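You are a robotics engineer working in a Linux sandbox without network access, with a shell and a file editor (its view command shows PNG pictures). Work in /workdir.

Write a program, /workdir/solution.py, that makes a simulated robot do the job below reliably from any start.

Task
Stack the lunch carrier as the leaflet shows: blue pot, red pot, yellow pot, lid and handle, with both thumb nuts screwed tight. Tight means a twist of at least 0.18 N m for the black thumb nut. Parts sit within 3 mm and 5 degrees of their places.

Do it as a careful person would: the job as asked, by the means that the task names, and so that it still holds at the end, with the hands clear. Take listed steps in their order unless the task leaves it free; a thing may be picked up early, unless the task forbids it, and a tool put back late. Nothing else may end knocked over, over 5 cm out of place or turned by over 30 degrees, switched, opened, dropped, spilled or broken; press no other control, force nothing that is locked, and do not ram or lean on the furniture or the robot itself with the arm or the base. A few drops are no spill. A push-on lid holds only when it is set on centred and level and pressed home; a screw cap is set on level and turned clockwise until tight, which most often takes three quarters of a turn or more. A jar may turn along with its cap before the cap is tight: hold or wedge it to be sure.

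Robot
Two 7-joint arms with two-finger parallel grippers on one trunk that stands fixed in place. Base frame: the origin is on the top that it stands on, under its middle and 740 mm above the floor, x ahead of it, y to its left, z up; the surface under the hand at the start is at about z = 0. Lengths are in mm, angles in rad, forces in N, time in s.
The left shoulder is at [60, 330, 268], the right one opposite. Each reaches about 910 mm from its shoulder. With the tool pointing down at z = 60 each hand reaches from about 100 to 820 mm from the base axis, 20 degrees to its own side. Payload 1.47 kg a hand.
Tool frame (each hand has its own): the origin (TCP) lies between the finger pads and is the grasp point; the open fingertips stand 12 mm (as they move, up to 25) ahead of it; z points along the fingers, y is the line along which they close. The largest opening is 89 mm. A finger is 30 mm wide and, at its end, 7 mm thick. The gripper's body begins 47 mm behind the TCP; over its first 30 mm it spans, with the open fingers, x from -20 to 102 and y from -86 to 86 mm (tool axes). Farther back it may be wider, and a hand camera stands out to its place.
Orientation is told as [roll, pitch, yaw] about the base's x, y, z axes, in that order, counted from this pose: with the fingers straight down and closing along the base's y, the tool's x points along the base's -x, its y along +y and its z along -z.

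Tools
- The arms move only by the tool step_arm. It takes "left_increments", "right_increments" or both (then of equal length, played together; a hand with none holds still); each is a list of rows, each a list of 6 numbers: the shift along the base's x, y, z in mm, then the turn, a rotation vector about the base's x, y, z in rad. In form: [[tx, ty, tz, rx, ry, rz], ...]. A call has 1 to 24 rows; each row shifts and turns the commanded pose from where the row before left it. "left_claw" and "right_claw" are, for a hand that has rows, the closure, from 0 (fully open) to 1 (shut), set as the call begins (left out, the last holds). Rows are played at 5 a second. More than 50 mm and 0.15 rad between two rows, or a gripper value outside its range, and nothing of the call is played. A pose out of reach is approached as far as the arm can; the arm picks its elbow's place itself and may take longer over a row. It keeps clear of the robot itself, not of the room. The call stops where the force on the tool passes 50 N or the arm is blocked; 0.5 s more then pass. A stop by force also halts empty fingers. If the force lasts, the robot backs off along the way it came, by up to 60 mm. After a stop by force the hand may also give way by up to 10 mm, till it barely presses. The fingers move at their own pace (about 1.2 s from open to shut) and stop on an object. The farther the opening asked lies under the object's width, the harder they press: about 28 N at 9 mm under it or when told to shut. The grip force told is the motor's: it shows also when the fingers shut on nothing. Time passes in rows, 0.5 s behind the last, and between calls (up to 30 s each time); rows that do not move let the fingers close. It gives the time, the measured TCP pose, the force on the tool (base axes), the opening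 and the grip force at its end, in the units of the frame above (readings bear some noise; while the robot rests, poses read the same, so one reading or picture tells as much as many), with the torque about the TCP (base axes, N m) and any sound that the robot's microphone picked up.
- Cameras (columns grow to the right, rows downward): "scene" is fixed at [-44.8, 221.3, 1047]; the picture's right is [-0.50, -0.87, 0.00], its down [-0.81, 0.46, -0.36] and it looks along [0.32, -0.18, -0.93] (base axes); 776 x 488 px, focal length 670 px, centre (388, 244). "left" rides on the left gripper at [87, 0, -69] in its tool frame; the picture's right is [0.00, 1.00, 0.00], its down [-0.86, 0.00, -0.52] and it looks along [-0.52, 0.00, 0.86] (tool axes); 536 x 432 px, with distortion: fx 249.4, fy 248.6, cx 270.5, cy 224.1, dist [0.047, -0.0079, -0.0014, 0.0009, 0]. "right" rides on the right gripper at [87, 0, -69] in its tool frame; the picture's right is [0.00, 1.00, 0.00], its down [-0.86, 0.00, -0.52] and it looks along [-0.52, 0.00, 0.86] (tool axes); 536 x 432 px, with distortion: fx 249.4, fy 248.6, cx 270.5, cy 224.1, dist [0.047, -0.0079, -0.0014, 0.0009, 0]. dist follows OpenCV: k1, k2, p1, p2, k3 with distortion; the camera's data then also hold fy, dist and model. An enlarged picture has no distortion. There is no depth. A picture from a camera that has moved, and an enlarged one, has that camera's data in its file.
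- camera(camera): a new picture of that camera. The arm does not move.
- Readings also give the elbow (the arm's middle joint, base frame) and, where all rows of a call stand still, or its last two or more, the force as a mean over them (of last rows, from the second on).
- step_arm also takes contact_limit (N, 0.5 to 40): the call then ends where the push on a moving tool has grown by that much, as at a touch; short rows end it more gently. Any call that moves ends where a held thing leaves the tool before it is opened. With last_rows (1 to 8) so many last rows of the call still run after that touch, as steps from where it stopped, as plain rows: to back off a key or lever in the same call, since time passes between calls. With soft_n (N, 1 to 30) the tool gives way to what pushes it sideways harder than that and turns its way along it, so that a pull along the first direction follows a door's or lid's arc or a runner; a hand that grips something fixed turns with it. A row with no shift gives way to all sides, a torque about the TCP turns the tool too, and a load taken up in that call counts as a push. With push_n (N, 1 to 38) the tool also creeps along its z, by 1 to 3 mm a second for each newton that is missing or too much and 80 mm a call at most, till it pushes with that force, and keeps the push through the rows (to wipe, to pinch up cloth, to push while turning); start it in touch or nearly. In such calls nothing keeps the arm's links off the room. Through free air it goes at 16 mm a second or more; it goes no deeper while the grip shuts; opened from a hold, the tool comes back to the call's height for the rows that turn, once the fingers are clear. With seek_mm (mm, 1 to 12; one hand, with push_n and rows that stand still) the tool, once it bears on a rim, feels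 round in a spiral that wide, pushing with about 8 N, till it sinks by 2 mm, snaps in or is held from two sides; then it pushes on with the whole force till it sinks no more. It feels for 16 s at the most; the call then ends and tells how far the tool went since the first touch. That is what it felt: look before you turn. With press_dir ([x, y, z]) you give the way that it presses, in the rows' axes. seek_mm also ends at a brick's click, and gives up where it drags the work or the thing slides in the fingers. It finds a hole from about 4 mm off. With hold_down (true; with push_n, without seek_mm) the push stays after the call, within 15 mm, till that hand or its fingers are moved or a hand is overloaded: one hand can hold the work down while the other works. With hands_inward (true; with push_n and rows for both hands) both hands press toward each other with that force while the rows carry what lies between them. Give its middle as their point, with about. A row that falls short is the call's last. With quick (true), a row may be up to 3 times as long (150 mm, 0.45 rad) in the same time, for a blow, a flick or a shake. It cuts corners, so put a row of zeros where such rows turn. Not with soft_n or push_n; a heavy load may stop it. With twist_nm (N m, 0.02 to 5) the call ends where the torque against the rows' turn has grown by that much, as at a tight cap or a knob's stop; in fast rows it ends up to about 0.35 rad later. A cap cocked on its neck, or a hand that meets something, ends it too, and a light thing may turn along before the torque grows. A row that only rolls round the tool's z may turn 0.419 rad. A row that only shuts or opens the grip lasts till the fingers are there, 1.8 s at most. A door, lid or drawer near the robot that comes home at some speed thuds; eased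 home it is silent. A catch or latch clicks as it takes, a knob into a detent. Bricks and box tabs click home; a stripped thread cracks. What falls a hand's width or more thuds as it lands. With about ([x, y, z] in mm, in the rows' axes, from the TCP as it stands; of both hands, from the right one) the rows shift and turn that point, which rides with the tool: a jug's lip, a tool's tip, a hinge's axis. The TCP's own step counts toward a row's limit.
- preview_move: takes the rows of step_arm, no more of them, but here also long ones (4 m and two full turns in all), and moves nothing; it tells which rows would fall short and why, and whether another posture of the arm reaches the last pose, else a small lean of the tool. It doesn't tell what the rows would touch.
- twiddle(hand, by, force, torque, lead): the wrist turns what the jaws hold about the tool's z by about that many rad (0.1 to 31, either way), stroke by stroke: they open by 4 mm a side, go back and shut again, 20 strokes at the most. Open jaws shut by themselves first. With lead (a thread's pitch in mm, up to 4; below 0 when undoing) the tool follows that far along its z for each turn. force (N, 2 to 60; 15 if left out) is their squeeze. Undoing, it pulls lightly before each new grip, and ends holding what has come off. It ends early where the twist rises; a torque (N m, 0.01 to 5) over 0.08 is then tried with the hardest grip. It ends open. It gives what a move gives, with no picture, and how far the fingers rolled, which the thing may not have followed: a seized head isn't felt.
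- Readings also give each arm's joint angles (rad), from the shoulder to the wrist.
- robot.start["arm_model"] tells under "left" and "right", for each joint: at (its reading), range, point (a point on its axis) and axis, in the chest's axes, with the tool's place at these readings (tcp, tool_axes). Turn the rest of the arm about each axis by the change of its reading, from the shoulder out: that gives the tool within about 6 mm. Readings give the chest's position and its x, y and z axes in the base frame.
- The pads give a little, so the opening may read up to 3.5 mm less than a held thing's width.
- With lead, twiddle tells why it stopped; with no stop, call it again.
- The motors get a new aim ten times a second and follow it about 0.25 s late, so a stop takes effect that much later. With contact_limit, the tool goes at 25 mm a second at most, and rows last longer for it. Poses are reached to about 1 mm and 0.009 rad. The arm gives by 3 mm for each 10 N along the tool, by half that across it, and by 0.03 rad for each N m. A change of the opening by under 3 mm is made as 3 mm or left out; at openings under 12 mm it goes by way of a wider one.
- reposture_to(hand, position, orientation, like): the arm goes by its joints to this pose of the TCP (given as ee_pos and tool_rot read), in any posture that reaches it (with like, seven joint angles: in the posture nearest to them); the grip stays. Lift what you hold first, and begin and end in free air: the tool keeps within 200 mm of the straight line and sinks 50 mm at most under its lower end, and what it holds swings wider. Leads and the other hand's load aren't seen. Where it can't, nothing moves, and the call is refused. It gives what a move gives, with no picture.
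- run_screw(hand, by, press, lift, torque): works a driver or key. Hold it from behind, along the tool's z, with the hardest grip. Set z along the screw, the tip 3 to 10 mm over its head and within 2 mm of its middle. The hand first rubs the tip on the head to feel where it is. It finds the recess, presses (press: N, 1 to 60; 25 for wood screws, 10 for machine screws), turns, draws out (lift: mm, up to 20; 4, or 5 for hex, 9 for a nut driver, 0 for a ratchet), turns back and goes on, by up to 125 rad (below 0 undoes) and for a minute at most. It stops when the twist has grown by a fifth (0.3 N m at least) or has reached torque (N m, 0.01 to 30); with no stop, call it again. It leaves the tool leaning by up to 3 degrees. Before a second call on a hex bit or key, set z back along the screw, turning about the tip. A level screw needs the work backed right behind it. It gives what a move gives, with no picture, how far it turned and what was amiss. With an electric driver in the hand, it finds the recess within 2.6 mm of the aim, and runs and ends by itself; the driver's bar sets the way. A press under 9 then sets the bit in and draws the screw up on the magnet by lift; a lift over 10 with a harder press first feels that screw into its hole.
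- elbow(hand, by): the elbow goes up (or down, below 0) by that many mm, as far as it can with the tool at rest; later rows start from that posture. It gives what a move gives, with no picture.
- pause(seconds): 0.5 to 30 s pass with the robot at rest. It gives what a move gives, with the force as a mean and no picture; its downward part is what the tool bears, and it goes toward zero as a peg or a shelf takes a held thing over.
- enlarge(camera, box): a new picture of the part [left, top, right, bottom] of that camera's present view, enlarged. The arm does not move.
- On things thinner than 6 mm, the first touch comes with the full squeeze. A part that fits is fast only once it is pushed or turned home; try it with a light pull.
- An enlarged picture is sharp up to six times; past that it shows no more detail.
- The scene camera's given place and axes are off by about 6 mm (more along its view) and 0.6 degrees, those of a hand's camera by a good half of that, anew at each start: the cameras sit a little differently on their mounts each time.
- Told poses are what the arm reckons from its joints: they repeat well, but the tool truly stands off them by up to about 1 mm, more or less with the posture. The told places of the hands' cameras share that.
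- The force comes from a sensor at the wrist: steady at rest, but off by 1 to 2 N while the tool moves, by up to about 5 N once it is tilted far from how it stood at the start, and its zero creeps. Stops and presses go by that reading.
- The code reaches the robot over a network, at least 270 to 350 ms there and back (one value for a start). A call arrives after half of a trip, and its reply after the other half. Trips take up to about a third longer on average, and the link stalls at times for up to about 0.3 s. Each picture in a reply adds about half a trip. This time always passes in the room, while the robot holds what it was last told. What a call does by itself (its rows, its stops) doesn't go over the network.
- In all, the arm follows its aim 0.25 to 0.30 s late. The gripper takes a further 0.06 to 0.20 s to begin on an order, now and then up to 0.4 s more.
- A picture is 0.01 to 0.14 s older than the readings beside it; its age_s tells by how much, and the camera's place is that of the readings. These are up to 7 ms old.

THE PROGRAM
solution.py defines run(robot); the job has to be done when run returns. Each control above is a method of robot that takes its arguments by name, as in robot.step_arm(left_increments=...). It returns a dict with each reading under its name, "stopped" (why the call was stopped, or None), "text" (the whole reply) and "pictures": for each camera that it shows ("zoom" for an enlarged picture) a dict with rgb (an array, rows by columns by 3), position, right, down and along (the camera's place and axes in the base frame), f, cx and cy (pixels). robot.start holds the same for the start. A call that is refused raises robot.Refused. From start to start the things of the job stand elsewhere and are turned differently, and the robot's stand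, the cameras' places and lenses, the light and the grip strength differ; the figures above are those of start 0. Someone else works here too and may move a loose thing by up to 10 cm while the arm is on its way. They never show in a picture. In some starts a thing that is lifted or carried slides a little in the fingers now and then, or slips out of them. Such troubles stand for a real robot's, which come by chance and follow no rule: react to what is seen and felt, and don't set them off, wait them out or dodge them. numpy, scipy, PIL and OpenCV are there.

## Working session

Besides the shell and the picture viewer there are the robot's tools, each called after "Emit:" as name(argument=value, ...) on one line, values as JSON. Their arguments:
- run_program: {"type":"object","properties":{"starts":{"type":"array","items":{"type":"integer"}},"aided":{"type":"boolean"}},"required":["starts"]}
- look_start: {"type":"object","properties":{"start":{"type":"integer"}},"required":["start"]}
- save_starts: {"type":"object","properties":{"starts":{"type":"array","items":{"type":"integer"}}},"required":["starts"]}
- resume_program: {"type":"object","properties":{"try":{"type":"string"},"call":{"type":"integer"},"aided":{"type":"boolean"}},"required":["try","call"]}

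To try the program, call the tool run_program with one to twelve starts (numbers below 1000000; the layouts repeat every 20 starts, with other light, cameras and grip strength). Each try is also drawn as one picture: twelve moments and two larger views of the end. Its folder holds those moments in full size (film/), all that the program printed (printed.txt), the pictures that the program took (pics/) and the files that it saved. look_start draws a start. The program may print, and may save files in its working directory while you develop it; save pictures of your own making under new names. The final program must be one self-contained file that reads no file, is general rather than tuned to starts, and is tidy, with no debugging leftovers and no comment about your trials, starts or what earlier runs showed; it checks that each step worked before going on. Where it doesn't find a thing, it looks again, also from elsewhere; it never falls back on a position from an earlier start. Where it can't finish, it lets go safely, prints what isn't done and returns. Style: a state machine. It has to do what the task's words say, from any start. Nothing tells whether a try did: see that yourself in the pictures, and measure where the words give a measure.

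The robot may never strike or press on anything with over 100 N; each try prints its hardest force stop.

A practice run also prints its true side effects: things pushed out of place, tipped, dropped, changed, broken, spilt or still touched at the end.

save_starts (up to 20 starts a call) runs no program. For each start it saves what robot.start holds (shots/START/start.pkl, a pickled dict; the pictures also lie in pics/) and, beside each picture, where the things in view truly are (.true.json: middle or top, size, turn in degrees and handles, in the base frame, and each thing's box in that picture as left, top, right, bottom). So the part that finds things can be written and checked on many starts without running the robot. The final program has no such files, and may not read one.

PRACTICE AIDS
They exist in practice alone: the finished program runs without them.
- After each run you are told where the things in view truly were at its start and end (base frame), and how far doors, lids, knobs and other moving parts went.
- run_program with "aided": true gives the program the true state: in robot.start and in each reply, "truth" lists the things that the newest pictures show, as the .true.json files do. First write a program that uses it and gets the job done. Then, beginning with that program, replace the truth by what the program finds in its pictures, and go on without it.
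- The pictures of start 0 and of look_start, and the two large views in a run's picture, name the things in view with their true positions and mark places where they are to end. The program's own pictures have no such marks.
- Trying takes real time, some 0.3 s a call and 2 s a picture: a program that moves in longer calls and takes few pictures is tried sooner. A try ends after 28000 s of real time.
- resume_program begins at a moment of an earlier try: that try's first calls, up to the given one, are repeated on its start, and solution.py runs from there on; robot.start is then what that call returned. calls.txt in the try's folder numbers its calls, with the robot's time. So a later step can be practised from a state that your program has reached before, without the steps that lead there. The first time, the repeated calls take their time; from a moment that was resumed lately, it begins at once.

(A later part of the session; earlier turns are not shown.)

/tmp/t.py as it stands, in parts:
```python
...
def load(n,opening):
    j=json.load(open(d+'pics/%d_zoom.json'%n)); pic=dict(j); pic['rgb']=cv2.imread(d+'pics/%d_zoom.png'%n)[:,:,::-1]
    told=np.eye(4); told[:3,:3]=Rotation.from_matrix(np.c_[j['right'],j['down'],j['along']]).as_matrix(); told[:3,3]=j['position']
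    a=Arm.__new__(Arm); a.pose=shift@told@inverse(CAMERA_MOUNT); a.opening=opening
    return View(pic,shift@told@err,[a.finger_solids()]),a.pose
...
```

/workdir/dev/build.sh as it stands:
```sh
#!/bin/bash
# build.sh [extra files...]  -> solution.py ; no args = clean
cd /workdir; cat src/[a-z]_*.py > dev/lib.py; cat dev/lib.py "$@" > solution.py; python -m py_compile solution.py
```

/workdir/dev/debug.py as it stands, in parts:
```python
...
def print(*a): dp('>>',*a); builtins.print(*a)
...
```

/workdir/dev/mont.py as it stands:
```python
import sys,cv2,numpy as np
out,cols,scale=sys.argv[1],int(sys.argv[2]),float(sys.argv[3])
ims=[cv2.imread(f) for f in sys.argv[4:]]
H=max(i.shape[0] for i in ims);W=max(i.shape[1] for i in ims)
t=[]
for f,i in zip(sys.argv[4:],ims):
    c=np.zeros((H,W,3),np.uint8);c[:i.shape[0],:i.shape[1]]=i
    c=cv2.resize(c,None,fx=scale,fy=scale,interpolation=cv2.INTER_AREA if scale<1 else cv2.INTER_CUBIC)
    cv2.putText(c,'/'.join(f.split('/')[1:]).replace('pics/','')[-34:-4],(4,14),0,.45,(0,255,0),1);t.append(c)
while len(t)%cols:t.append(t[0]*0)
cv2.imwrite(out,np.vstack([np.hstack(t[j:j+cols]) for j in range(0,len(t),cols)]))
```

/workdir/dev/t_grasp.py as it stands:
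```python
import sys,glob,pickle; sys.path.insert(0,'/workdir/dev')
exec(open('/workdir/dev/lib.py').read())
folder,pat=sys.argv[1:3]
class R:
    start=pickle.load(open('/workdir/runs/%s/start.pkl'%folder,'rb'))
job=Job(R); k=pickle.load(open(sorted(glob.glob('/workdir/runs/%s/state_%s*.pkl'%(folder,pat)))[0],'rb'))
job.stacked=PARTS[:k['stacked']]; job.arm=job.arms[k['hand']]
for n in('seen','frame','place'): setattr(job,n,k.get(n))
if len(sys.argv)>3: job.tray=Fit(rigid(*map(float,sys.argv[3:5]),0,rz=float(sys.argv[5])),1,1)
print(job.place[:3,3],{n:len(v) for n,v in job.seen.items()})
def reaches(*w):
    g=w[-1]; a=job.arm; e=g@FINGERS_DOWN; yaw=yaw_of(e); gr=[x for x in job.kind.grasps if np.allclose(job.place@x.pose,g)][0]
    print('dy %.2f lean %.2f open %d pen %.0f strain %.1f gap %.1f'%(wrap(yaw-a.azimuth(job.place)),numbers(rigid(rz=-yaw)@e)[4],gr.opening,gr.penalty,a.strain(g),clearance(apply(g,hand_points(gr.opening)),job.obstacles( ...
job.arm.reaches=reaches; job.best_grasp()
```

```bash
cd /workdir && ls runs/020_start32/state_* | tail -30; tail -60 runs/020_start32/dbg.txt | cut -c1-200
```

```text
runs/020_start32/state_0614_screw.pkl
runs/020_start32/state_0639_screw.pkl
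runs/020_start32/state_0664_screw.pkl
runs/020_start32/state_0671_tighten.pkl
runs/020_start32/state_0756_tighten.pkl
runs/020_start32/state_0774_inspect_nut.pkl
runs/020_start32/state_0776_search.pkl
runs/020_start32/state_0790_approach.pkl
runs/020_start32/state_0801_recover.pkl
runs/020_start32/state_0811_search.pkl
runs/020_start32/state_0815_approach.pkl
runs/020_start32/state_0826_recover.pkl
runs/020_start32/state_0836_search.pkl
runs/020_start32/state_0840_approach.pkl
runs/020_start32/state_0851_recover.pkl
runs/020_start32/state_0861_search.pkl
runs/020_start32/state_0866_approach.pkl
runs/020_start32/state_0877_recover.pkl
runs/020_start32/state_0887_search.pkl
runs/020_start32/state_0891_approach.pkl
runs/020_start32/state_0902_recover.pkl
runs/020_start32/state_0912_search.pkl
runs/020_start32/state_0916_approach.pkl
runs/020_start32/state_0927_recover.pkl
runs/020_start32/state_0937_search.pkl
runs/020_start32/state_0942_approach.pkl
runs/020_start32/state_0953_recover.pkl
runs/020_start32/state_0963_search.pkl
runs/020_start32/state_0967_approach.pkl
runs/020_start32/state_0979_give_up.pkl
   tw 3 5 3 0 2 2 3 5 3 6 3
640s screw nut
   m63 NUT [396.6 191.  164.4]/-25.8/t0.1 sc 0.68 n 123  [397,191,171]/10/t0
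   tw 3 1 2 1 2 1 3 4 2 0 3
665s screw nut
   m64 NUT [397.4 190.6 163.2]/-26.2/t0.1 sc 0.67 n 122  [397,190,170]/10/t0
   ! step_arm stopped in row 5 (right hand): the torque grew by the amount [396.5, 190.0, 192.6] [1.9, 1.9, 0.2] 26.0
   tw 2 -9 3
671s tighten nut
   m65 NUT [397.6 190.6 163.3]/-35.2/t0.1 sc 0.68 n 123  [397,190,170]/-35/t0
   tw 2 1 14 21 21 28 22 24 21 22 22 20 21 25 24 25 22 24 24 25 20 22 22 24 21 21 21 23 22 23 24 25 23 23 23 22 21 23 26 23 24 21 23 23 21 21 22 20 21 23 22 20 19 19 20 21 20 20 21 21 23 22 3
756s tighten nut
   m66 NUT [396.9 189.6 163.2]/-31.8/t0.1 sc 0.66 n 123  [397,190,169]/-104/t0
   tw 3 4 19 16 5 14 36 32 3 3 3
774s inspect_nut nut
   m67 carrier [335.1 146.9   1. ]/35.6/t0.3 sc 0.46 n 453  
   m68 NUT [396.8 190.2 163.3]/34.2/t1.4 sc 0.72 n 121  [397,190,169]/-110/t0
   true frame [336,147,88]/35/t0 part [397,190,169]/-110/t0
777s search nut
790s approach nut
   true frame [336,147,88]/35/t0 part [397,190,169]/-110/t0 [73,-231,8]/-66/t0
>> nut: it is out of reach
802s recover nut
812s search nut
816s approach nut
   true frame [336,147,88]/35/t0 part [397,190,169]/-110/t0 [73,-231,8]/-66/t0
>> nut: it is out of reach
826s recover nut
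837s search nut
841s approach nut
   true frame [336,147,88]/35/t0 part [397,190,169]/-110/t0 [73,-231,8]/-66/t0
>> nut: it is out of reach
852s recover nut
862s search nut
867s approach nut
   true frame [336,147,88]/35/t0 part [397,190,169]/-110/t0 [73,-231,8]/-66/t0
>> nut: it is out of reach
878s recover nut
888s search nut
892s approach nut
   true frame [336,147,88]/35/t0 part [397,190,169]/-110/t0 [73,-231,8]/-66/t0
>> nut: it is out of reach
903s recover nut
912s search nut
917s approach nut
   true frame [336,147,88]/35/t0 part [397,190,169]/-110/t0 [73,-231,8]/-66/t0
>> nut: it is out of reach
927s recover nut
937s search nut
942s approach nut
   true frame [336,147,88]/35/t0 part [397,190,169]/-110/t0 [73,-231,8]/-66/t0
>> nut: it is out of reach
954s recover nut
964s search nut
968s approach nut
   true frame [336,147,88]/35/t0 part [397,190,169]/-110/t0 [73,-231,8]/-66/t0
>> nut: it is out of reach
979s give_up nut
>> Not done: nut, nut
real 1534 s, cpu 134 s
```

```bash
cd /workdir && cat runs/021_start32/printed.txt | head -40; python - <<'E'
import json,glob
import numpy as np
for s in range(20):
    f=glob.glob('shots/%d/pics/*scene*.true.json'%s)+glob.glob('shots/%d/pics/*scene*.true.json'%(s+20))
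    if not f: print(s,'none'); continue
    d=json.load(open(f[0]))
    d=d['things'] if isinstance(d,dict) and 'things' in d else d
    print(s,[(t['name'],[round(c) for c in t['centre']]) for t in d if 'nut' in t['name'] or 'tray' in t['name']] if isinstance(d,list) else list(d))
E
```

```text
[1.372, -0.771, -0.539, 2.302, -0.075, 1.735, -2.149] [51.9, -504.0, 510.1]
2.2 [0.88, -0.641, -0.222, 2.3, 0.096, 1.737, -2.423] [-16.0, -441.0, 533.8] right_elbow: [-16.0, -441.0, 533.8]
right hand out of reach, approached as far as the arm can: row 1
chest position: [-0.0, -0.0, 268.1]
chest axes: [[1.0, 0.0, 0.0], [0.0, 1.0, 0.0], [0.0, 0.0, 1.0]]
92 -0.3  A1  A1  A0  A0  A0  A1  A1 
92 -0.5  A1  A0  .   .   .   A4  A4 
92 -0.7  A0  A0  .   .   .   A5  A4 
92 0.5  A1  A1  A1  A1  A1  A0  A3 
100 -0.3  A1  A0  .   .   .   A0  A1 
100 -0.5  A0  A0  .   .   .   A4  A4 
100 -0.7  A0  A0  .   .   A3  A5  A4 
100 0.5  A0  A0  A0  A0  A0  A0  A4 
125 -0.3  .   .   .   .   .   .   .  
125 -0.5  .   .   .   .   .   A4  A4 
125 -0.7  .   .   .   .   A4  A5  A4 
125 0.5  .   .   .   .   .   A4  A4 
160 -0.3  .   .   .   .   .   .   A4 
160 -0.5  .   .   .   .   .   A3  A4 
160 -0.7  .   .   .   .   A2  A4  A5 
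160 0.5  .   .   .   .   .   A5  A4 
{"the arm would meet the robot's body": 'A'}
0 [('black thumb nut', [185, -162, 8]), ('black thumb nut', [290, -126, 13]), ('brown parts tray', [355, -87, 9]), ('brown parts tray', [349, 474, 7])]
1 [('black thumb nut', [344, -213, 8]), ('black thumb nut', [130, -80, 8]), ('brown parts tray', [370, -65, 9]), ('brown parts tray', [356, 453, 7])]
2 [('black thumb nut', [258, -157, 13]), ('black thumb nut', [166, -167, 8]), ('brown parts tray', [370, -65, 9]), ('brown parts tray', [362, 469, 7])]
3 [('black thumb nut', [124, -175, 8]), ('black thumb nut', [296, -196, 13]), ('brown parts tray', [367, -163, 9]), ('brown parts tray', [357, 356, 7])]
4 [('black thumb nut', [285, -199, 13]), ('black thumb nut', [196, -211, 8]), ('brown parts tray', [359, -135, 9]), ('brown parts tray', [354, 417, 7])]
5 [('black thumb nut', [82, -115, 8]), ('black thumb nut', [249, -242, 13]), ('brown parts tray', [360, -124, 9]), ('brown parts tray', [346, 401, 7])]
6 [('black thumb nut', [242, -203, 13]), ('brown parts tray', [370, -115, 9]), ('brown parts tray', [352, 382, 7])]
7 [('black thumb nut', [320, -155, 13]), ('brown parts tray', [370, -115, 9]), ('brown parts tray', [343, 402, 7])]
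8 [('black thumb nut', [268, -218, 13]), ('black thumb nut', [183, -218, 8]), ('brown parts tray', [373, -168, 9]), ('brown parts tray', [344, 368, 7])]
9 [('black thumb nut', [189, -274, 13]), ('brown parts tray', [320, -165, 9]), ('brown parts tray', [299, 358, 7])]
10 [('black thumb nut', [246, -171, 13]), ('black thumb nut', [138, -172, 8]), ('brown parts tray', [370, -115, 9]), ('brown parts tray', [345, 428, 7])]
11 [('black thumb nut', [142, -134, 8]), ('black thumb nut', [61, -175, 8]), ('brown parts tray', [370, -115, 9]), ('brown parts tray', [350, 430, 7])]
12 [('black thumb nut', [76, -162, 8]), ('black thumb nut', [73, -231, 8]), ('brown parts tray', [320, -115, 9]), ('brown parts tray', [302, 401, 7])]
13 [('black thumb nut', [154, -154, 8]), ('black thumb nut', [77, -196, 8]), ('brown parts tray', [370, -115, 9]), ('brown parts tray', [354, 397, 7])]
14 [('black thumb nut', [162, -170, 8]), ('black thumb nut', [315, -264, 8]), ('brown parts tray', [370, -115, 9]), ('brown parts tray', [340, 439, 7])]
15 [('black thumb nut', [181, -230, 8]), ('black thumb nut', [179, -112, 8]), ('brown parts tray', [370, -115, 9]), ('brown parts tray', [358, 419, 7])]
16 [('black thumb nut', [144, -112, 8]), ('black thumb nut', [292, -152, 13]), ('brown parts tray', [320, -115, 9]), ('brown parts tray', [293, 429, 7])]
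17 [('black thumb nut', [192, -204, 8]), ('black thumb nut', [265, -250, 13]), ('brown parts tray', [370, -165, 9]), ('brown parts tray', [342, 384, 7])]
18 [('black thumb nut', [320, -155, 13]), ('black thumb nut', [266, -206, 13]), ('brown parts tray', [370, -115, 9]), ('brown parts tray', [342, 419, 7])]
19 [('black thumb nut', [348, -164, 13]), ('black thumb nut', [202, -169, 8]), ('brown parts tray', [370, -115, 9]), ('brown parts tray', [356, 397, 7])]
```

```bash
cd /workdir && dev/build.sh && python dev/t_grasp.py 020_start32 0790; tail -5 runs/020_start32/log.txt | cut -c1-250; grep -n "joint angles" runs/020_start32/text.txt | tail -3; grep -n "preview" runs/020_start32/calls.txt | head -50 | tail -30 | cut -c1-200
```

```text
[  72.1975718  -230.95162734    1.3866386 ] {'lid': 1, 'red pot': 1, 'yellow pot': 1, 'blue pot': 1, 'handle': 1, 'nut': 1, 'tray': 1}
dy -2.41 lean -0.50 open 38 pen 10 strain 0.7 gap 63.3 [  68. -226.   34.]
dy 2.83 lean -0.50 open 38 pen 10 strain 0.3 gap 26.8 [  75. -225.   34.]
dy 0.73 lean 0.50 open 38 pen 10 strain 2.4 gap 63.3 [  68. -226.   34.]
dy -0.73 lean 0.50 open 38 pen 10 strain 2.5 gap 52.2 [  77. -227.   34.]
dy 2.20 lean -0.50 open 38 pen 14 strain 2.2 gap 7.6 [  81. -226.   32.]
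dy -3.04 lean -0.30 open 38 pen 10 strain 25.0 gap 54.9 [  72. -223.   31.]
dy -1.78 lean -0.50 open 38 pen 14 strain 28.1 gap 79.3 [  63. -228.   32.]
dy -1.36 lean 0.50 open 38 pen 14 strain 28.6 gap 61.1 [  82. -230.   32.]
dy 1.36 lean 0.50 open 38 pen 14 strain 28.7 gap 79.3 [  63. -228.   32.]
dy -2.83 lean -0.50 open 38 pen 14 strain 0.3 gap 54.1 [  72. -228.   36.]
dy 1.99 lean -0.50 open 38 pen 14 strain 20.3 gap 11.4 [  75. -230.   36.]
dy 0.73 lean 0.30 open 38 pen 10 strain 39.0 gap 60.5 [  68. -225.   31.]
979.0 step_arm r n9 {} | [300.0, -480.1, 340.1] [0.0, -0.003, -1.498] F[0.6, 0.9, -0.1] T[-0.14, 0.07, 0.02] op88.7 q7 -2.46 
986.2 step_arm l n1 {'left_claw': 0.54} | [299.6, 480.7, 340.0] [-0.002, 0.005, 1.5] F[-0.1, 0.6, 0.2] T[-0.1, -0.01, 0.01] op40.0 q7 -1.83 
987.9 step_arm l n4 {} | [299.5, 480.4, 365.3] [-0.002, 0.005, 1.498] F[-0.1, 0.6, 0.1] T[-0.09, -0.02, 0.0] op40.0 q7 -1.84 
989.0 step_arm l n1 {} | [299.4, 480.7, 365.2] [-0.002, 0.005, 1.499] F[-0.1, 0.6, 0.1] T[-0.11, -0.02, 0.0] op40.0 q7 -1.84 
990.5 step_arm l n3 {} | [300.4, 479.8, 340.2] [0.002, -0.004, 1.499] F[0.0, 0.6, 0.3] T[-0.11, 0.0, 0.0] op40.0 q7 -1.83 
7305:right_joint angles: [2.07, 0.724, -2.801, 2.293, 0.22, 1.541, -2.463]
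7318:left_joint angles: [0.155, -0.773, -0.456, 2.283, -0.316, 1.581, -1.827]
7326:right_joint angles: [2.072, 0.724, -2.801, 2.293, 0.22, 1.541, -2.463]
193:193 387.3 s preview_move
194:194 387.7 s preview_move
195:195 388.1 s preview_move
196:196 388.6 s preview_move
197:197 389.1 s preview_move
198:198 389.6 s preview_move
199:199 390.1 s preview_move
200:200 390.7 s preview_move
201:201 391.2 s preview_move
202:202 391.8 s preview_move
203:203 392.4 s preview_move
210:210 404.2 s preview_move
211:211 404.6 s preview_move
212:212 405.0 s preview_move
213:213 405.4 s preview_move
214:214 406.0 s preview_move
215:215 406.5 s preview_move
216:216 407.0 s preview_move
217:217 407.5 s preview_move
218:218 408.1 s preview_move
219:219 408.6 s preview_move
220:220 409.2 s preview_move
221:221 409.8 s preview_move
223:223 413.0 s preview_move
224:224 413.4 s preview_move
225:225 413.8 s preview_move
226:226 414.2 s preview_move
227:227 414.7 s preview_move
228:228 415.1 s preview_move
229:229 415.6 s preview_move
```

```bash
cd /workdir && python - <<'E'
import re,pickle,glob
import numpy as np
s=pickle.load(open('runs/020_start32/start.pkl','rb'))
print(s['arm_model']['right']['range'])
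for f in sorted(glob.glob('runs/020_*')):
    t=open(f+'/text.txt').read()
    T=[float(x) for x in re.findall(r'^t: ([\d.]+)',t,re.M)]
    for h in('left','right'):
        q=np.array([eval(x) for x in re.findall(h+r'_joint angles: (\[.*\])',t)])
        n=min(len(T),len(q)); 
        tt=np.array(T[:n]); q=q[:n]
        print(f[-2:],h[0],' '.join('%4.1f'%q[np.argmin(abs(tt-x)),2] for x in range(0,int(tt[-1]),35)))
E
```

```text
[[-3.05433, 3.05433], [-2.02458, 2.05949], [-3.05433, 3.05433], [-0.05236, 3.15905], [-3.05433, 3.05433], [-1.65806, 3.10669], [-3.05433, 3.05433]]
21 l -0.8 -0.3  0.2 -0.6 -0.6 -0.6  0.5 -0.4 -0.4 -0.4 -0.4 -0.4 -0.4 -0.4 -0.4 -0.4 -0.4 -0.4
21 r -0.6 -0.6 -0.6 -0.6 -0.5 -0.7 -0.7 -0.7 -0.9 -0.2  0.0  0.6  0.5  0.4  0.5  0.4  0.4  0.5
23 l -0.4 -0.5  0.0 -0.5 -0.5 -0.9  0.3 -0.4 -0.4 -0.4 -0.4 -0.4 -0.4 -0.4 -0.4 -0.4 -0.4 -0.4 -0.4 -0.4 -0.4 -0.4 -0.4 -0.4 -0.4 -0.4 -0.4
23 r -0.6 -0.5 -0.5 -0.6 -0.1 -0.7 -0.7 -1.6 -0.7 -0.3  0.1 -0.2  0.5  0.3  0.5  0.5  0.5  0.5  0.3  0.1 -0.1  0.2  0.3  0.4  0.4  0.5  0.4
25 l -0.6 -0.1 -0.0 -0.6 -0.6 -1.1  0.4 -0.6 -0.6 -0.6 -0.6  0.7  0.0  0.1  0.1  0.2  0.2  0.2 -0.5 -0.5 -0.5 -0.5 -0.5 -0.5
25 r -0.6 -0.6 -0.6 -1.8 -0.9 -0.7 -0.7 -1.2 -1.1 -0.4 -0.1 -0.4 -0.4 -0.4 -0.4 -0.4 -0.4 -0.4 -0.4 -0.6 -0.4 -0.7 -1.6 -1.6
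29 l -0.1  0.9  0.3 -0.3 -0.3 -0.3  0.1 -0.3 -0.3 -0.3 -0.3 -0.3 -0.3 -0.3 -0.3 -0.3 -0.3 -0.3 -0.3 -0.3 -0.3 -0.3 -0.3 -0.3 -0.3 -0.3 -0.3 -0.3 -0.5 -0.3 -0.3 -0.3 -0.3 -0.4 -0.9 -0.3 -0.3 -0.3 -0.4  0.0
29 r -0.6 -0.6 -0.6 -0.9 -0.4 -0.2 -0.6 -0.6  0.0  0.1  0.4  0.9  0.0  0.4  0.4  0.2  0.3  0.2  0.2  0.2  0.3  0.2  0.3  0.3  0.2  0.3  0.2  0.6 -0.5 -0.0 -0.3 -0.8 -0.8 -0.6 -0.7 -0.7 -0.7 -1.1 -0.6 -0.6
31 l -0.4 -0.1  0.0 -0.6 -0.6 -0.6 -0.6 -0.6 -0.6 -0.6 -0.6 -0.6 -0.6 -0.6 -0.6 -0.6 -0.6 -0.6 -0.6 -0.6 -0.6 -0.6 -0.6 -0.6 -0.6 -0.6 -0.6 -0.6 -0.6 -0.6 -0.6 -0.6 -0.6
31 r -0.6 -0.6 -0.6 -1.4 -0.6 -0.6 -0.6 -0.8 -0.8 -0.3 -0.0  0.4 -0.2 -0.0 -0.1 -0.3 -0.3 -0.3 -0.0 -0.2 -0.1  0.9  1.1  0.8  0.8  0.8  1.0  1.0  0.9  0.7  0.7  0.7  0.7
32 l -0.3  0.1 -0.2 -0.5 -0.5 -0.5  0.2 -0.1 -0.5 -0.5 -0.5 -0.5 -0.5 -0.5 -0.5 -0.5 -0.5 -0.5 -0.5 -0.5 -0.5 -0.5 -0.5 -0.5 -0.5 -0.5 -0.5 -0.5 -0.5
32 r -0.6 -0.6 -0.6 -1.0 -0.4 -0.3 -0.7 -0.7 -1.2 -2.3 -1.7 -2.8 -2.8 -2.2 -1.5 -1.4 -1.4 -1.5 -1.4 -1.4 -1.5 -1.5 -1.5 -2.8 -2.8 -2.8 -2.8 -2.5 -2.8
34 l -0.3  0.1 -0.1 -0.4 -0.4 -0.4  0.3 -0.2 -0.5 -0.5 -0.5 -0.5 -0.5 -0.5 -0.5 -0.5 -0.5 -0.5 -0.5 -0.5 -0.5 -0.5 -0.5 -0.5 -0.5 -0.5 -0.5 -0.5 -0.5 -0.5 -0.5
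34 r -0.6 -0.6 -0.6 -0.7 -0.2 -0.3 -0.6 -0.6 -0.4 -1.3 -0.1 -0.3 -0.2  0.0  0.2 -0.0 -0.0  0.2  0.1  0.1  0.0  0.1  1.2  1.1  1.3  1.0  1.0  1.2  1.0  1.1 -0.4
37 l  0.1 -0.1  0.3 -0.3 -0.3 -0.3  0.4  0.3 -0.2 -0.2 -0.2 -0.2 -0.2 -0.2 -0.2 -0.2 -0.2 -0.2 -0.2 -0.2 -0.2 -0.2 -0.2 -0.2 -0.2 -0.2 -0.2 -0.2 -0.2 -0.2 -0.2 -0.2 -0.2 -0.2 -0.2 -0.2
37 r -0.6 -0.6 -0.6 -0.9 -0.6 -0.7 -0.7 -0.7 -1.0 -1.4 -0.2 -0.9 -0.7 -0.5 -0.6 -0.6 -0.6 -0.6 -0.4 -0.5 -0.3 -0.5  0.4  0.5  0.4  0.5  0.4  0.4  0.5  0.5  0.5  0.5  0.5  0.5  0.5  0.5
```

```bash
cd /workdir && grep -n "approach nut\|>>\|pick nut\|NUT" runs/020_start25/dbg.txt | cut -c1-150 | sed -n 1,12p; echo; grep -n "approach nut\|>>\|pick nut\|true frame" runs/020_start25/dbg.txt | tail -32 | cut -c1-170; echo; grep -n "approach nut\|>>\|pick nut" runs/020_start29/dbg.txt | head -30| cut -c1-150; ls runs/020_start25/*NUT.jpg runs/020_start29/*NUT.jpg | tr '\n' ' '
```

```text
130:365s approach nut
131:   m49 NUT [  83.1 -114.8    1.3]/126.6/t0.0 sc 0.69 n 121  [82,-115,8]/163/t0 [249,-242,13]/-82/t0
133:381s pick nut
134:   m50 NUT [  83.3 -113.5   35.2]/127.9/t1.5 sc 0.63 n 104  [82,-114,41]/164/t1 [249,-242,13]/-82/t0
138:   m52 NUT [487.  175.5 211.5]/75.3/t0.4 sc 0.61 n 102  [486,175,217]/111/t2 [249,-242,13]/-82/t0
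141:   m54 NUT [488.5 176.2 186.3]/74.7/t0.3 sc 0.57 n 109  [488,176,192]/111/t2 [249,-242,13]/-82/t0
146:   m55 NUT [489.2 176.6 169.9]/75.0/t2.0 sc 0.58 n 104  [488,176,176]/111/t0 [249,-242,13]/-82/t0
149:   m56 NUT [488.5 176.6 169.6]/75.2/t0.0 sc 0.66 n 123  [488,176,176]/111/t0 [249,-242,13]/-82/t0
152:   m57 NUT [489.2 176.5 168.4]/74.8/t0.1 sc 0.66 n 123  [489,176,175]/111/t0 [249,-242,13]/-82/t0
155:   m58 NUT [489.9 176.2 167.3]/75.0/t0.1 sc 0.68 n 123  [489,176,174]/111/t0 [249,-242,13]/-82/t0
158:   m59 NUT [491.8 175.5 166.4]/83.4/t0.1 sc 0.67 n 122  [491,175,173]/120/t0 [249,-242,13]/-82/t0
161:   m60 NUT [492.1 175.5 165.5]/83.7/t0.1 sc 0.69 n 123  [492,175,172]/120/t0 [249,-242,13]/-82/t0

132:   true frame [414,177,88]/0/t0 part [82,-115,8]/163/t0 [249,-242,13]/-82/t0
133:381s pick nut
143:   true frame [414,177,88]/0/t0 part [488,177,192]/111/t2 [249,-242,13]/-82/t0
179:   true frame [418,177,88]/-1/t0 part [492,175,169]/-11/t0 [249,-242,13]/-82/t0
181:637s approach nut
183:   true frame [418,177,88]/-1/t0 part [492,175,169]/-11/t0 [249,-242,13]/-82/t0
184:648s pick nut
186:>> nut: the fingers met something
189:671s approach nut
191:   true frame [418,177,88]/-1/t0 part [492,175,169]/-11/t0 [249,-241,13]/-82/t0
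192:681s pick nut
193:>> nut: the fingers missed it
196:706s approach nut
198:   true frame [418,177,88]/-1/t0 part [492,175,169]/-11/t0 [248,-240,13]/-81/t0
199:714s pick nut
200:>> nut: the fingers missed it
203:738s approach nut
205:   true frame [418,177,88]/-1/t0 part [492,175,169]/-11/t0 [248,-239,13]/-81/t0
206:747s pick nut
210:   true frame [418,177,88]/-1/t0 part [492,175,169]/-11/t0 [271,-145,205]/-82/t0
213:771s approach nut
215:   true frame [418,177,88]/-1/t0 part [492,175,169]/-11/t0 [282,-71,13]/-26/t0
216:776s pick nut
221:   true frame [418,177,88]/-1/t0 part [492,175,169]/-11/t0 [344,116,285]/162/t1
222:>> nut: the hand did not get where it was to go
228:   true frame [418,177,88]/-1/t0 part [492,175,169]/-11/t0 [346,117,285]/161/t1
229:>> nut: the hand did not get where it was to go
235:   true frame [418,177,88]/-1/t0 part [492,175,169]/-11/t0 [347,118,286]/160/t0
236:>> nut: the hand did not get where it was to go
242:   true frame [418,177,88]/-1/t0 part [492,175,169]/-11/t0 [347,118,286]/159/t1
243:>> nut: the hand did not get where it was to go
245:>> Not done: nut, nut

130:373s approach nut
133:383s pick nut
140:409s approach nut
143:414s pick nut
197:938s approach nut
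200:947s pick nut
202:>> nut: the fingers met something
205:994s approach nut
208:1001s pick nut
210:>> nut: the fingers met something
213:1046s approach nut
216:1058s pick nut
218:>> nut: it has slipped out of the fingers
221:>> nut: it is not to be seen
224:>> nut: it is not to be seen
227:>> nut: it is not to be seen
230:>> nut: it is not to be seen
233:>> nut: it is not to be seen
235:>> Not done: nut, nut
runs/020_start25/m049_NUT.jpg runs/020_start25/m050_NUT.jpg runs/020_start25/m052_NUT.jpg runs/020_start25/m054_NUT.jpg runs/020_start25/m055_NUT.jpg runs/020_start25/m056_NUT.jpg runs/020_start25/m057_NUT.jpg runs/020_start25/m058_NUT.jpg runs/020_start25/m059_NUT.jpg runs/020_start25/m060_NUT.jpg runs/020_start25/m061_NUT.jpg runs/020_start25/m062_NUT.jpg runs/020_start25/m063_NUT.jpg runs/020_start25/m064_NUT.jpg runs/020_start25/m066_NUT.jpg runs/020_start25/m067_NUT.jpg runs/020_start25/m068_NUT.jpg runs/020_start25/m069_NUT.jpg runs/020_start25/m070_NUT.jpg runs/020_start25/m071_NUT.jpg runs/020_start25/m072_NUT.jpg runs/020_start25/m073_NUT.jpg runs/020_start25/m074_NUT.jpg runs/020_start25/m075_NUT.jpg runs/020_start25/m076_NUT.jpg runs/020_start29/m049_NUT.jpg runs/020_start29/m050_NUT.jpg runs/020_start29/m051_NUT.jpg runs/020_start29/m052_NUT.jpg runs/020_start29/m054_NUT.jpg runs/020_start29/m056_NUT.jpg runs/020_start29/m057_NUT.jpg runs/020_start29/m058_NUT.jpg runs/020_start29/m059_NUT.jpg runs/020_start29/m060_NUT.jpg runs/020_start29/m061_NUT.jpg runs/020_start29/m062_NUT.jpg runs/020_start29/m063_NUT.jpg runs/020_start29/m064_NUT.jpg runs/020_start29/m065_NUT.jpg runs/020_start29/m066_NUT.jpg runs/020_start29/m067_NUT.jpg runs/020_start29/m068_NUT.jpg runs/020_start29/m070_NUT.jpg runs/020_start29/m071_NUT.jpg runs/020_start29/m072_NUT.jpg runs/020_start29/m073_NUT.jpg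 
```

```bash
cd /workdir && python dev/mont.py tmp/m.png 3 0.8 runs/020_start25/m066_NUT.jpg runs/020_start29/m071_NUT.jpg runs/020_start29/m072_NUT.jpg; ls runs/020_start25/state_06* runs/020_start29/state_09* runs/020_start25/state_03[56]* runs/020_start29/state_03[67]*; python - <<'E'
import json,glob
for s in (5,9):
    f=glob.glob('/workdir/shots/%d/pics/*scene*.true.json'%s)[0]
    d=json.load(open(f)); d=d['things'] if isinstance(d,dict) and 'things' in d else d
    for t in d:
        if 'tray' in t['name'] or 'nut' in t['name']: print(s,t)
E
```

```text
runs/020_start25/state_0357_inspect.pkl
runs/020_start25/state_0360_search.pkl
runs/020_start25/state_0364_approach.pkl
runs/020_start25/state_0604_tighten.pkl
runs/020_start25/state_0619_inspect_nut.pkl
runs/020_start25/state_0621_search.pkl
runs/020_start25/state_0637_approach.pkl
runs/020_start25/state_0648_pick.pkl
runs/020_start25/state_0655_recover.pkl
runs/020_start25/state_0661_search.pkl
runs/020_start25/state_0670_approach.pkl
runs/020_start25/state_0681_pick.pkl
runs/020_start25/state_0691_recover.pkl
runs/020_start25/state_0696_search.pkl
runs/020_start29/state_0366_inspect.pkl
runs/020_start29/state_0369_search.pkl
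runs/020_start29/state_0373_approach.pkl
runs/020_start29/state_0924_inspect_nut.pkl
runs/020_start29/state_0927_search.pkl
runs/020_start29/state_0938_approach.pkl
runs/020_start29/state_0946_pick.pkl
runs/020_start29/state_0952_recover.pkl
runs/020_start29/state_0958_search.pkl
runs/020_start29/state_0994_approach.pkl
5 {'name': 'black thumb nut', 'centre': [82.0, -115.0, 8.0], 'size': [28.0, 28.0, 15.0], 'yaw': 163.0, 'tilt': 0, 'foot_top_z': [0.0, 15.0], 'box': [518, 295, 533, 310]}
5 {'name': 'black thumb nut', 'centre': [249.0, -242.0, 13.0], 'size': [28.0, 28.0, 15.0], 'yaw': -82.0, 'tilt': 0, 'foot_top_z': [5.0, 20.0], 'box': [564, 209, 578, 224]}
5 {'name': 'brown parts tray', 'centre': [360.0, -124.0, 9.0], 'size': [260.0, 300.0, 17.0], 'yaw': -86.0, 'tilt': 0, 'foot_top_z': [0.0, 17.0], 'box': [432, 106, 583, 251]}
5 {'name': 'brown parts tray', 'centre': [346.0, 401.0, 7.0], 'size': [260.0, 300.0, 13.0], 'yaw': -88.0, 'tilt': 0, 'foot_top_z': [0.0, 13.0], 'box': [196, 136, 329, 285]}
9 {'name': 'black thumb nut', 'centre': [189.0, -274.0, 13.0], 'size': [28.0, 28.0, 15.0], 'yaw': -116.0, 'tilt': 0, 'foot_top_z': [5.0, 20.0], 'box': [288, 431, 318, 458]}
9 {'name': 'brown parts tray', 'centre': [320.0, -165.0, 9.0], 'size': [260.0, 300.0, 17.0], 'yaw': -90.0, 'tilt': 0, 'foot_top_z': [0.0, 17.0], 'box': [228, 309, 532, 471]}
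9 {'name': 'brown parts tray', 'centre': [299.0, 358.0, 7.0], 'size': [260.0, 300.0, 13.0], 'yaw': -98.0, 'tilt': 0, 'foot_top_z': [0.0, 13.0], 'box': [227, 222, 309, 271]}
```

View /workdir/tmp/m.png

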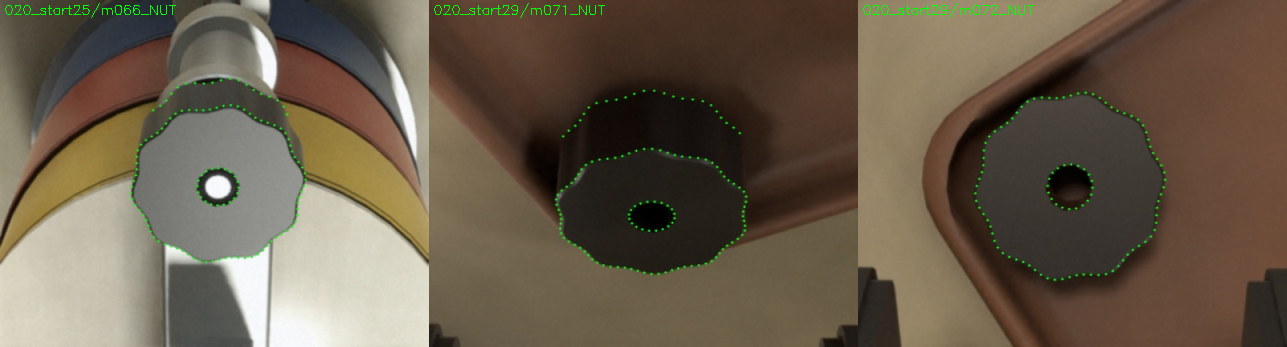

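```bash
cd /workdir && for s in 21 23 25 29 31 32 34 37; do echo == $s; grep -B4 -A5 "s start_nut" runs/020_start$s/dbg.txt | grep -v "slid\|screw nut" | cut -c1-165 | sed 's/step_arm stopped in//; s/the push on the.*\[/[/' ; done | head -120
```

```text
== 21
   m55 FRAME [400.5 204.1  -2.9]/167.3/t0.3 sc 0.43 n 299 [0.43, 0.4, 0.46] 
   m56 NUT [327.2 221.  182.6]/45.5/t0.6 sc 0.61 n 106  [344,-213,8]/-23/t0 [327,221,190]/9/t1
   true frame [400,204,88]/168/t0 part [344,-213,8]/-23/t0 [327,221,189]/10/t1
419s start_nut nut
   !  row 7 (right hand): the force on the tool changed [327.7, 220.8, 200.2] [0.5, -0.7, -0.5] 25.5
   extra {'the right tool went since the first touch': [-9.3, -2.3, -0.3]}
   m57 NUT [318.1 218.5 168.1]/47.1/t1.3 sc 0.61 n 103  [344,-213,8]/-23/t0 [318,218,175]/10/t0
>> nut: it did not go onto the rod
== 23
   m59 FRAME [380.8 110.5  -0.7]/78.9/t0.3 sc 0.51 n 274 [0.54, 0.53, 0.48] 
   m60 NUT [394.5 183.  184.2]/124.7/t0.2 sc 0.63 n 106  [124,-175,8]/169/t0 [393,182,191]/-164/t2
   true frame [379,109,88]/-101/t0 part [124,-175,8]/169/t0 [395,181,191]/-164/t2
427s start_nut nut
   !  row 12 (right hand): the force on the tool change [393.7, 183.4, 195.8] [0.8, 1.4, 0.1] 25.9
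   m61 NUT [394.4 183.  168.1]/124.3/t2.1 sc 0.59 n 107  [124,-175,8]/169/t0 [393,182,176]/-164/t0
   m62 NUT [394.3 182.6 167.9]/124.5/t0.1 sc 0.69 n 123  [124,-175,8]/169/t0 [393,182,176]/-164/t0
--
   m78 FRAME [379.5 113.5   0.1]/77.9/t0.5 sc 0.51 n 130 [0.45, 0.54, 0.55] 
   m79 NUT [362.   41.7 185.1]/77.6/t0.4 sc 0.67 n 123  [361,41,193]/78/t2 [395,185,169]/127/t0
   true frame [378,113,88]/-103/t0 part [361,41,193]/77/t3 [395,185,169]/127/t0
698s start_nut nut
   !  row 13 (right hand): the force on the tool change [361.5, 41.9, 195.6] [-0.1, 0.5, 0.8] 28.1
   m80 NUT [362.   41.5 168. ]/77.8/t2.1 sc 0.65 n 122  [361,40,176]/78/t0 [395,185,169]/127/t0
   m81 NUT [362.   41.  167.9]/77.7/t0.2 sc 0.68 n 122  [361,40,176]/78/t0 [395,185,169]/127/t0
== 25
   m53 FRAME [414.5 176.8   1.5]/-0.4/t0.0 sc 0.39 n 309 [0.42, 0.39, 0.36] 
   m54 NUT [488.5 176.2 186.3]/74.7/t0.3 sc 0.57 n 109  [488,176,192]/111/t2 [249,-242,13]/-82/t0
   true frame [414,177,88]/0/t0 part [488,177,192]/111/t2 [249,-242,13]/-82/t0
414s start_nut nut
   !  row 14 (left hand): the force on the tool changed [489.0, 176.8, 198.0] [0.2, 0.0, 0.4] 26.1
   m55 NUT [489.2 176.6 169.9]/75.0/t2.0 sc 0.58 n 104  [488,176,176]/111/t0 [249,-242,13]/-82/t0
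   m56 NUT [488.5 176.6 169.6]/75.2/t0.0 sc 0.66 n 123  [488,176,176]/111/t0 [249,-242,13]/-82/t0
== 29
   m55 FRAME [338.5 104.2  -0.3]/1.1/t0.0 sc 0.47 n 270 [0.52, 0.45, 0.45] 
   m56 NUT [412.4 105.9 184.7]/-59.7/t0.1 sc 0.57 n 107  [189,-274,13]/-116/t0 [412,106,192]/157/t2
   true frame [339,104,88]/-179/t0 part [189,-274,13]/-116/t0 [412,106,191]/158/t2
447s start_nut nut
   !  row 13 (right hand): the force on the tool change [413.9, 105.3, 195.3] [0.4, 0.7, 0.6] 26.0
   m57 NUT [413.4 105.6 168.6]/-58.8/t1.8 sc 0.62 n 108  [189,-274,13]/-116/t0 [413,105,176]/158/t0
   m58 NUT [413.1 105.4 168.2]/-58.4/t0.1 sc 0.67 n 123  [189,-274,13]/-116/t0 [413,105,176]/158/t0
== 31
   m55 FRAME [412.6 153.4   0.3]/4.2/t0.2 sc 0.40 n 291 [0.39, 0.47, 0.37] 
   m56 NUT [486.2 158.8 185.1]/-115.6/t0.3 sc 0.63 n 119  [142,-134,8]/-102/t0 [486,159,192]/-80/t2
   true frame [412,153,88]/4/t0 part [142,-134,8]/-102/t0 [486,159,192]/-80/t2
436s start_nut nut
   !  row 13 (right hand): the force on the tool change [487.4, 158.2, 197.5] [0.5, 0.2, 1.2] 27.7
   m57 NUT [487.  158.1 169. ]/-114.9/t2.1 sc 0.66 n 119  [142,-134,8]/-102/t0 [486,158,176]/-80/t0
   m58 NUT [486.5 157.6 168.7]/-115.5/t0.1 sc 0.68 n 123  [142,-134,8]/-102/t0 [486,158,176]/-80/t0
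--
   m73 FRAME [414.6 153.4   0.8]/1.8/t0.2 sc 0.42 n 126 [0.38, 0.47, 0.42] 
   m74 NUT [340.7 150.6 185.4]/-129.3/t0.0 sc 0.69 n 117  [341,151,192]/86/t2 [489,155,169]/127/t0
   true frame [415,153,88]/2/t0 part [340,151,192]/86/t2 [489,155,169]/127/t0
747s start_nut nut
   !  row 14 (right hand): the force on the tool change [341.4, 151.1, 196.6] [-0.4, 0.4, 0.7] 27.7
   m75 NUT [340.6 150.6 168.7]/-129.6/t1.8 sc 0.66 n 118  [340,151,176]/86/t0 [488,155,169]/128/t0
   m76 NUT [340.4 150.6 168.6]/-129.7/t0.1 sc 0.68 n 123  [340,151,176]/86/t0 [488,155,169]/128/t0
== 32
   m55 FRAME [335.5 146.7   1.7]/35.6/t0.2 sc 0.41 n 304 [0.37, 0.49, 0.37] 
   m56 NUT [395.7 190.7 186.1]/-23.8/t0.4 sc 0.60 n 105  [396,191,193]/-24/t0
   true frame [336,146,88]/36/t0 part [396,191,193]/-23/t1
506s start_nut nut
   !  row 14 (right hand): the force on the tool change [396.0, 191.1, 196.5] [0.1, 0.0, 0.8] 26.0
   m57 NUT [396.3 190.9 169.6]/-23.9/t2.1 sc 0.62 n 105  [396,191,176]/-24/t0
   m58 NUT [395.7 190.8 169.2]/-23.9/t0.1 sc 0.66 n 123  [396,191,176]/-24/t0
== 34
   m55 FRAME [273.5 158.3  -0.3]/15.1/t0.1 sc 0.45 n 286 [0.46, 0.5, 0.4] 
   m56 NUT [344.3 177.7 184.4]/-43.9/t0.4 sc 0.58 n 117  [344,178,191]/29/t2 [315,-264,8]/-157/t0
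   true frame [273,158,88]/-165/t0 part [344,178,192]/29/t3 [315,-264,8]/-157/t0
451s start_nut nut
   !  row 14 (right hand): the force on the tool change [344.4, 178.4, 195.9] [-0.3, -0.4, 1.1] 26.9
   m57 NUT [345.5 177.9 168.3]/-42.3/t2.1 sc 0.62 n 114  [345,178,176]/30/t0 [315,-264,8]/-157/t0
   m58 NUT [345.  177.6 168.1]/-41.7/t0.0 sc 0.66 n 123  [345,178,176]/30/t0 [315,-264,8]/-157/t0
--
   m73 FRAME [272.9 158.9   0.3]/12.1/t0.7 sc 0.48 n 132 [0.51, 0.46, 0.47] 
   m74 NUT [202.3 143.8 186.5]/94.3/t0.8 sc 0.64 n 111  [346,176,169]/-98/t0 [202,144,194]/130/t1
   true frame [274,160,88]/-168/t0 part [346,176,169]/-98/t0 [202,144,194]/130/t1
779s start_nut nut
   !  row 14 (right hand): the force on the tool change [197.9, 143.7, 196.3] [-0.4, -1.0, 1.0] 25.9
   m75 NUT [202.  144.  168.6]/88.7/t2.1 sc 0.61 n 106  [346,175,169]/-98/t0 [201,144,176]/125/t0
   m76 NUT [201.6 143.9 168.3]/89.5/t0.1 sc 0.68 n 123  [346,175,169]/-98/t0 [201,144,176]/125/t0
== 37
   m56 FRAME [406.8  97.8  -0.3]/48.1/t0.1 sc 0.48 n 284 [0.5, 0.49, 0.47] 
   m57 NUT [456.6 152.9 184.5]/168.8/t2.4 sc 0.64 n 119  [456,153,192]/97/t0 [265,-250,13]/63/t0
   true frame [406,98,88]/-132/t0 part [456,152,192]/97/t2 [265,-250,13]/63/t0
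448s start_nut nut
   !  row 14 (right hand): the force on the tool change [456.7, 152.9, 197.1] [-0.1, 0.3, 1.1] 28.1
   m58 NUT [456.7 152.5 168.3]/170.5/t1.5 sc 0.63 n 120  [456,153,176]/98/t0 [265,-250,13]/63/t0
   m59 NUT [456.6 152.6 168.4]/169.8/t0.0 sc 0.65 n 123  [456,153,176]/98/t0 [265,-250,13]/63/t0
--
   m74 FRAME [404.3  97.4  -0.4]/47.2/t0.7 sc 0.39 n 137 [0.45, 0.3, 0.51] 
   m75 NUT [354.5  45.4 184.8]/34.1/t0.5 sc 0.66 n 117  [457,152,169]/20/t0 [354,45,192]/33/t3
   true frame [405,99,88]/-134/t0 part [457,152,169]/20/t0 [354,45,192]/34/t3
771s start_nut nut
   !  row 13 (right hand): the force on the tool change [355.0, 46.4, 195.6] [-0.1, 0.0, 1.1] 27.3
   m76 NUT [354.3  45.3 168.6]/33.7/t1.8 sc 0.64 n 117  [457,152,169]/20/t0 [354,45,176]/33/t0
   m77 NUT [354.1  45.2 168.3]/33.2/t0.1 sc 0.67 n 124  [457,152,169]/20/t0 [354,45,176]/33/t0
```

```bash
cd /workdir && ls runs/020_start23 | grep -v "^m[0-9]\|^state" ; cat runs/020_start23/printed.txt | tail -20 | cut -c1-900; for s in 23 31 34 37; do echo == $s; grep -A3 "s tighten\|s inspect_nut" runs/020_start$s/dbg.txt | grep "tw \|carrier\|tighten\|>>" | cut -c1-170 | head -24; done
```

```text
calls.txt
dbg.txt
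film
film.png
log.txt
pics
printed.txt
solution.py
start.pkl
text.txt
handle: it met a rod's tip
The carrier is stacked and both nuts are tight.
== 23
589s tighten nut
   tw 1 -4 8 1 16 21 23 25 24 27 19 20 19 21 19 19 17 19 22 20 28 1 0 0
   m70 carrier [380.5 114.2  -0.9]/76.4/t0.4 sc 0.47 n 470  
853s tighten nut
   tw 0 -2 5 9 8 10 8 11 7 10 1
868s tighten nut
   tw 1 3 10 19 19 20 25 21 22 20 20 24 24 29 23 29 0 0 0
   m89 carrier [380.7 112.5  -1. ]/75.1/t0.6 sc 0.53 n 241  
   m91 carrier [380.3 112.6  -1.6]/75.9/t0.5 sc 0.48 n 454  
915s tighten nut
   tw 0 1 0 36 41 0 1 1
   m95 carrier [378.8 113.7  -1.6]/72.4/t0.3 sc 0.47 n 470  
== 31
603s tighten nut
   tw -1 2 8 9 7 14 18 14 19 21 22 26 19 0
623s tighten nut
   tw 0 1 14 23 25 21 21 16 10 4 4 19 28 20 19 20 20 20 18 18 20 18 18 18 19 18 21 18 20 18 21 19 20 19 19 19 16 19 18 18 18 18 20 19 19 23 33 1 0 0
   m67 carrier [416.1 154.3   3.4]/1.9/t0.5 sc 0.45 n 467  
887s tighten nut
   tw -1 0 6 7 8 6 13 10 8 10 0
903s tighten nut
   tw 0 -3 9 0 10 11 10 16 11 18 -1
921s tighten nut
   tw 0 3 9 15 15 19 14 13 18 17 17 17 18 -1
942s tighten nut
   tw 0 3 10 8 9 18 21 20 18 18 19 18 27 -2
963s tighten nut
   tw -1 2 15 23 22 20 21 22 23 23 22 20 19 21 17 29 17 18 23 21 23 19 21 22 21 20 31 -1 -2 0
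   m86 carrier [411.2 154.5  -0.4]/-0.3/t0.5 sc 0.52 n 264  
   m88 carrier [410.8 154.1  -1. ]/-0.5/t0.7 sc 0.46 n 472  
1023s tighten nut
   tw -1 4 26 26 -1 -1 -1
   m92 carrier [410.5 154.6  -1. ]/-0.5/t0.8 sc 0.46 n 470  
   m94 carrier [410.3 154.4  -0.9]/-0.6/t0.8 sc 0.46 n 471  
1059s tighten nut
   tw 0 1 24 20 18 9 2 25 26 23 24 25 29 -1 -2 0
   m98 carrier [407.6 157.9  -1.1]/-5.1/t0.9 sc 0.44 n 471  
== 34
619s tighten nut
   tw -2 0 8 13 24 16 14 13 16 15 16 17 13 18 18 17 17 17 16 17 14 16 16 15 17 17 17 16 16 18 19 17 17 18 17 17 17 16 17 21 19 17 17 16 16 19 17 16 18 19 19 17 17 16 18 1
708s tighten nut
   tw 0 1 6 18 8 2 37 25 24 24 25 25 26 0 1 0
   m67 carrier [275.3 160.    1.6]/12.4/t0.2 sc 0.48 n 476  
921s tighten nut
   tw 0 3 6 7 9 10 11 9 13 12 -1
937s tighten nut
   tw -1 0 9 14 15 14 9 13 13 12 13 11 -1
958s tighten nut
   tw -1 1 2 16 13 16 18 11 14 17 17 18 18 0
978s tighten nut
   tw 0 2 14 19 19 26 20 22 19 15 20 20 18 24 18 16 25 22 27 0 -1 0
   m85 carrier [271.7 158.5  -0.3]/12.0/t0.4 sc 0.50 n 260  
   m87 carrier [271.8 158.6  -1.1]/12.1/t0.4 sc 0.48 n 453  
1031s tighten nut
   tw 0 1 36 40 -1 -2 -1
   m91 carrier [272.  158.2  -1.2]/12.0/t0.4 sc 0.49 n 453  
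== 37
611s tighten nut
   tw 0 0 14 19 24 23 26 20 20 22 22 21 20 22 21 23 21 22 20 21 20 19 19 22 21 21 21 20 20 18 21 21 17 20 21 19 21 19 20 20 22 19 17 17 16 15 15 16 10 13 12 14 12 11 10 8
694s tighten nut
   tw 0 2 14 25 18 20 18 14 8 4 -3 23 31 26 0 0 0
   m68 carrier [406.2  98.   -0.1]/46.7/t0.3 sc 0.48 n 481  
930s tighten nut
   tw -2 -1 3 2 4 13 19 23 21 31 21 28 -1 -2 -2
   m84 carrier [405.2  95.8  -0.4]/46.4/t0.8 sc 0.53 n 274  
   m86 carrier [405.   94.6  -1.5]/46.5/t0.9 sc 0.48 n 480  
970s tighten nut
   tw -1 3 39 41 -1 -1 -2
   m90 carrier [404.8  94.7  -1.4]/46.4/t0.9 sc 0.49 n 479  
   m92 carrier [404.7  94.5  -1.5]/46.7/t0.9 sc 0.48 n 477  
1008s tighten nut
   tw -2 -3 19 36 33 -1 -1 -2
   m96 carrier [404.9  95.3  -1.6]/45.4/t0.9 sc 0.48 n 479  
   m98 carrier [404.8  95.4  -1.5]/45.5/t0.9 sc 0.46 n 481  
1042s tighten nut
   tw -1 -2 40 45 -2 -2 -1
   m102 carrier [404.6  95.7  -1.3]/45.4/t0.8 sc 0.47 n 483  
   m104 carrier [404.8  95.8  -1.5]/45.3/t0.8 sc 0.47 n 480  
1076s tighten nut
   tw -2 -1 40 41 -2 -2 -2
   m108 carrier [404.6  95.9  -1.6]/44.9/t0.9 sc 0.49 n 479  
```

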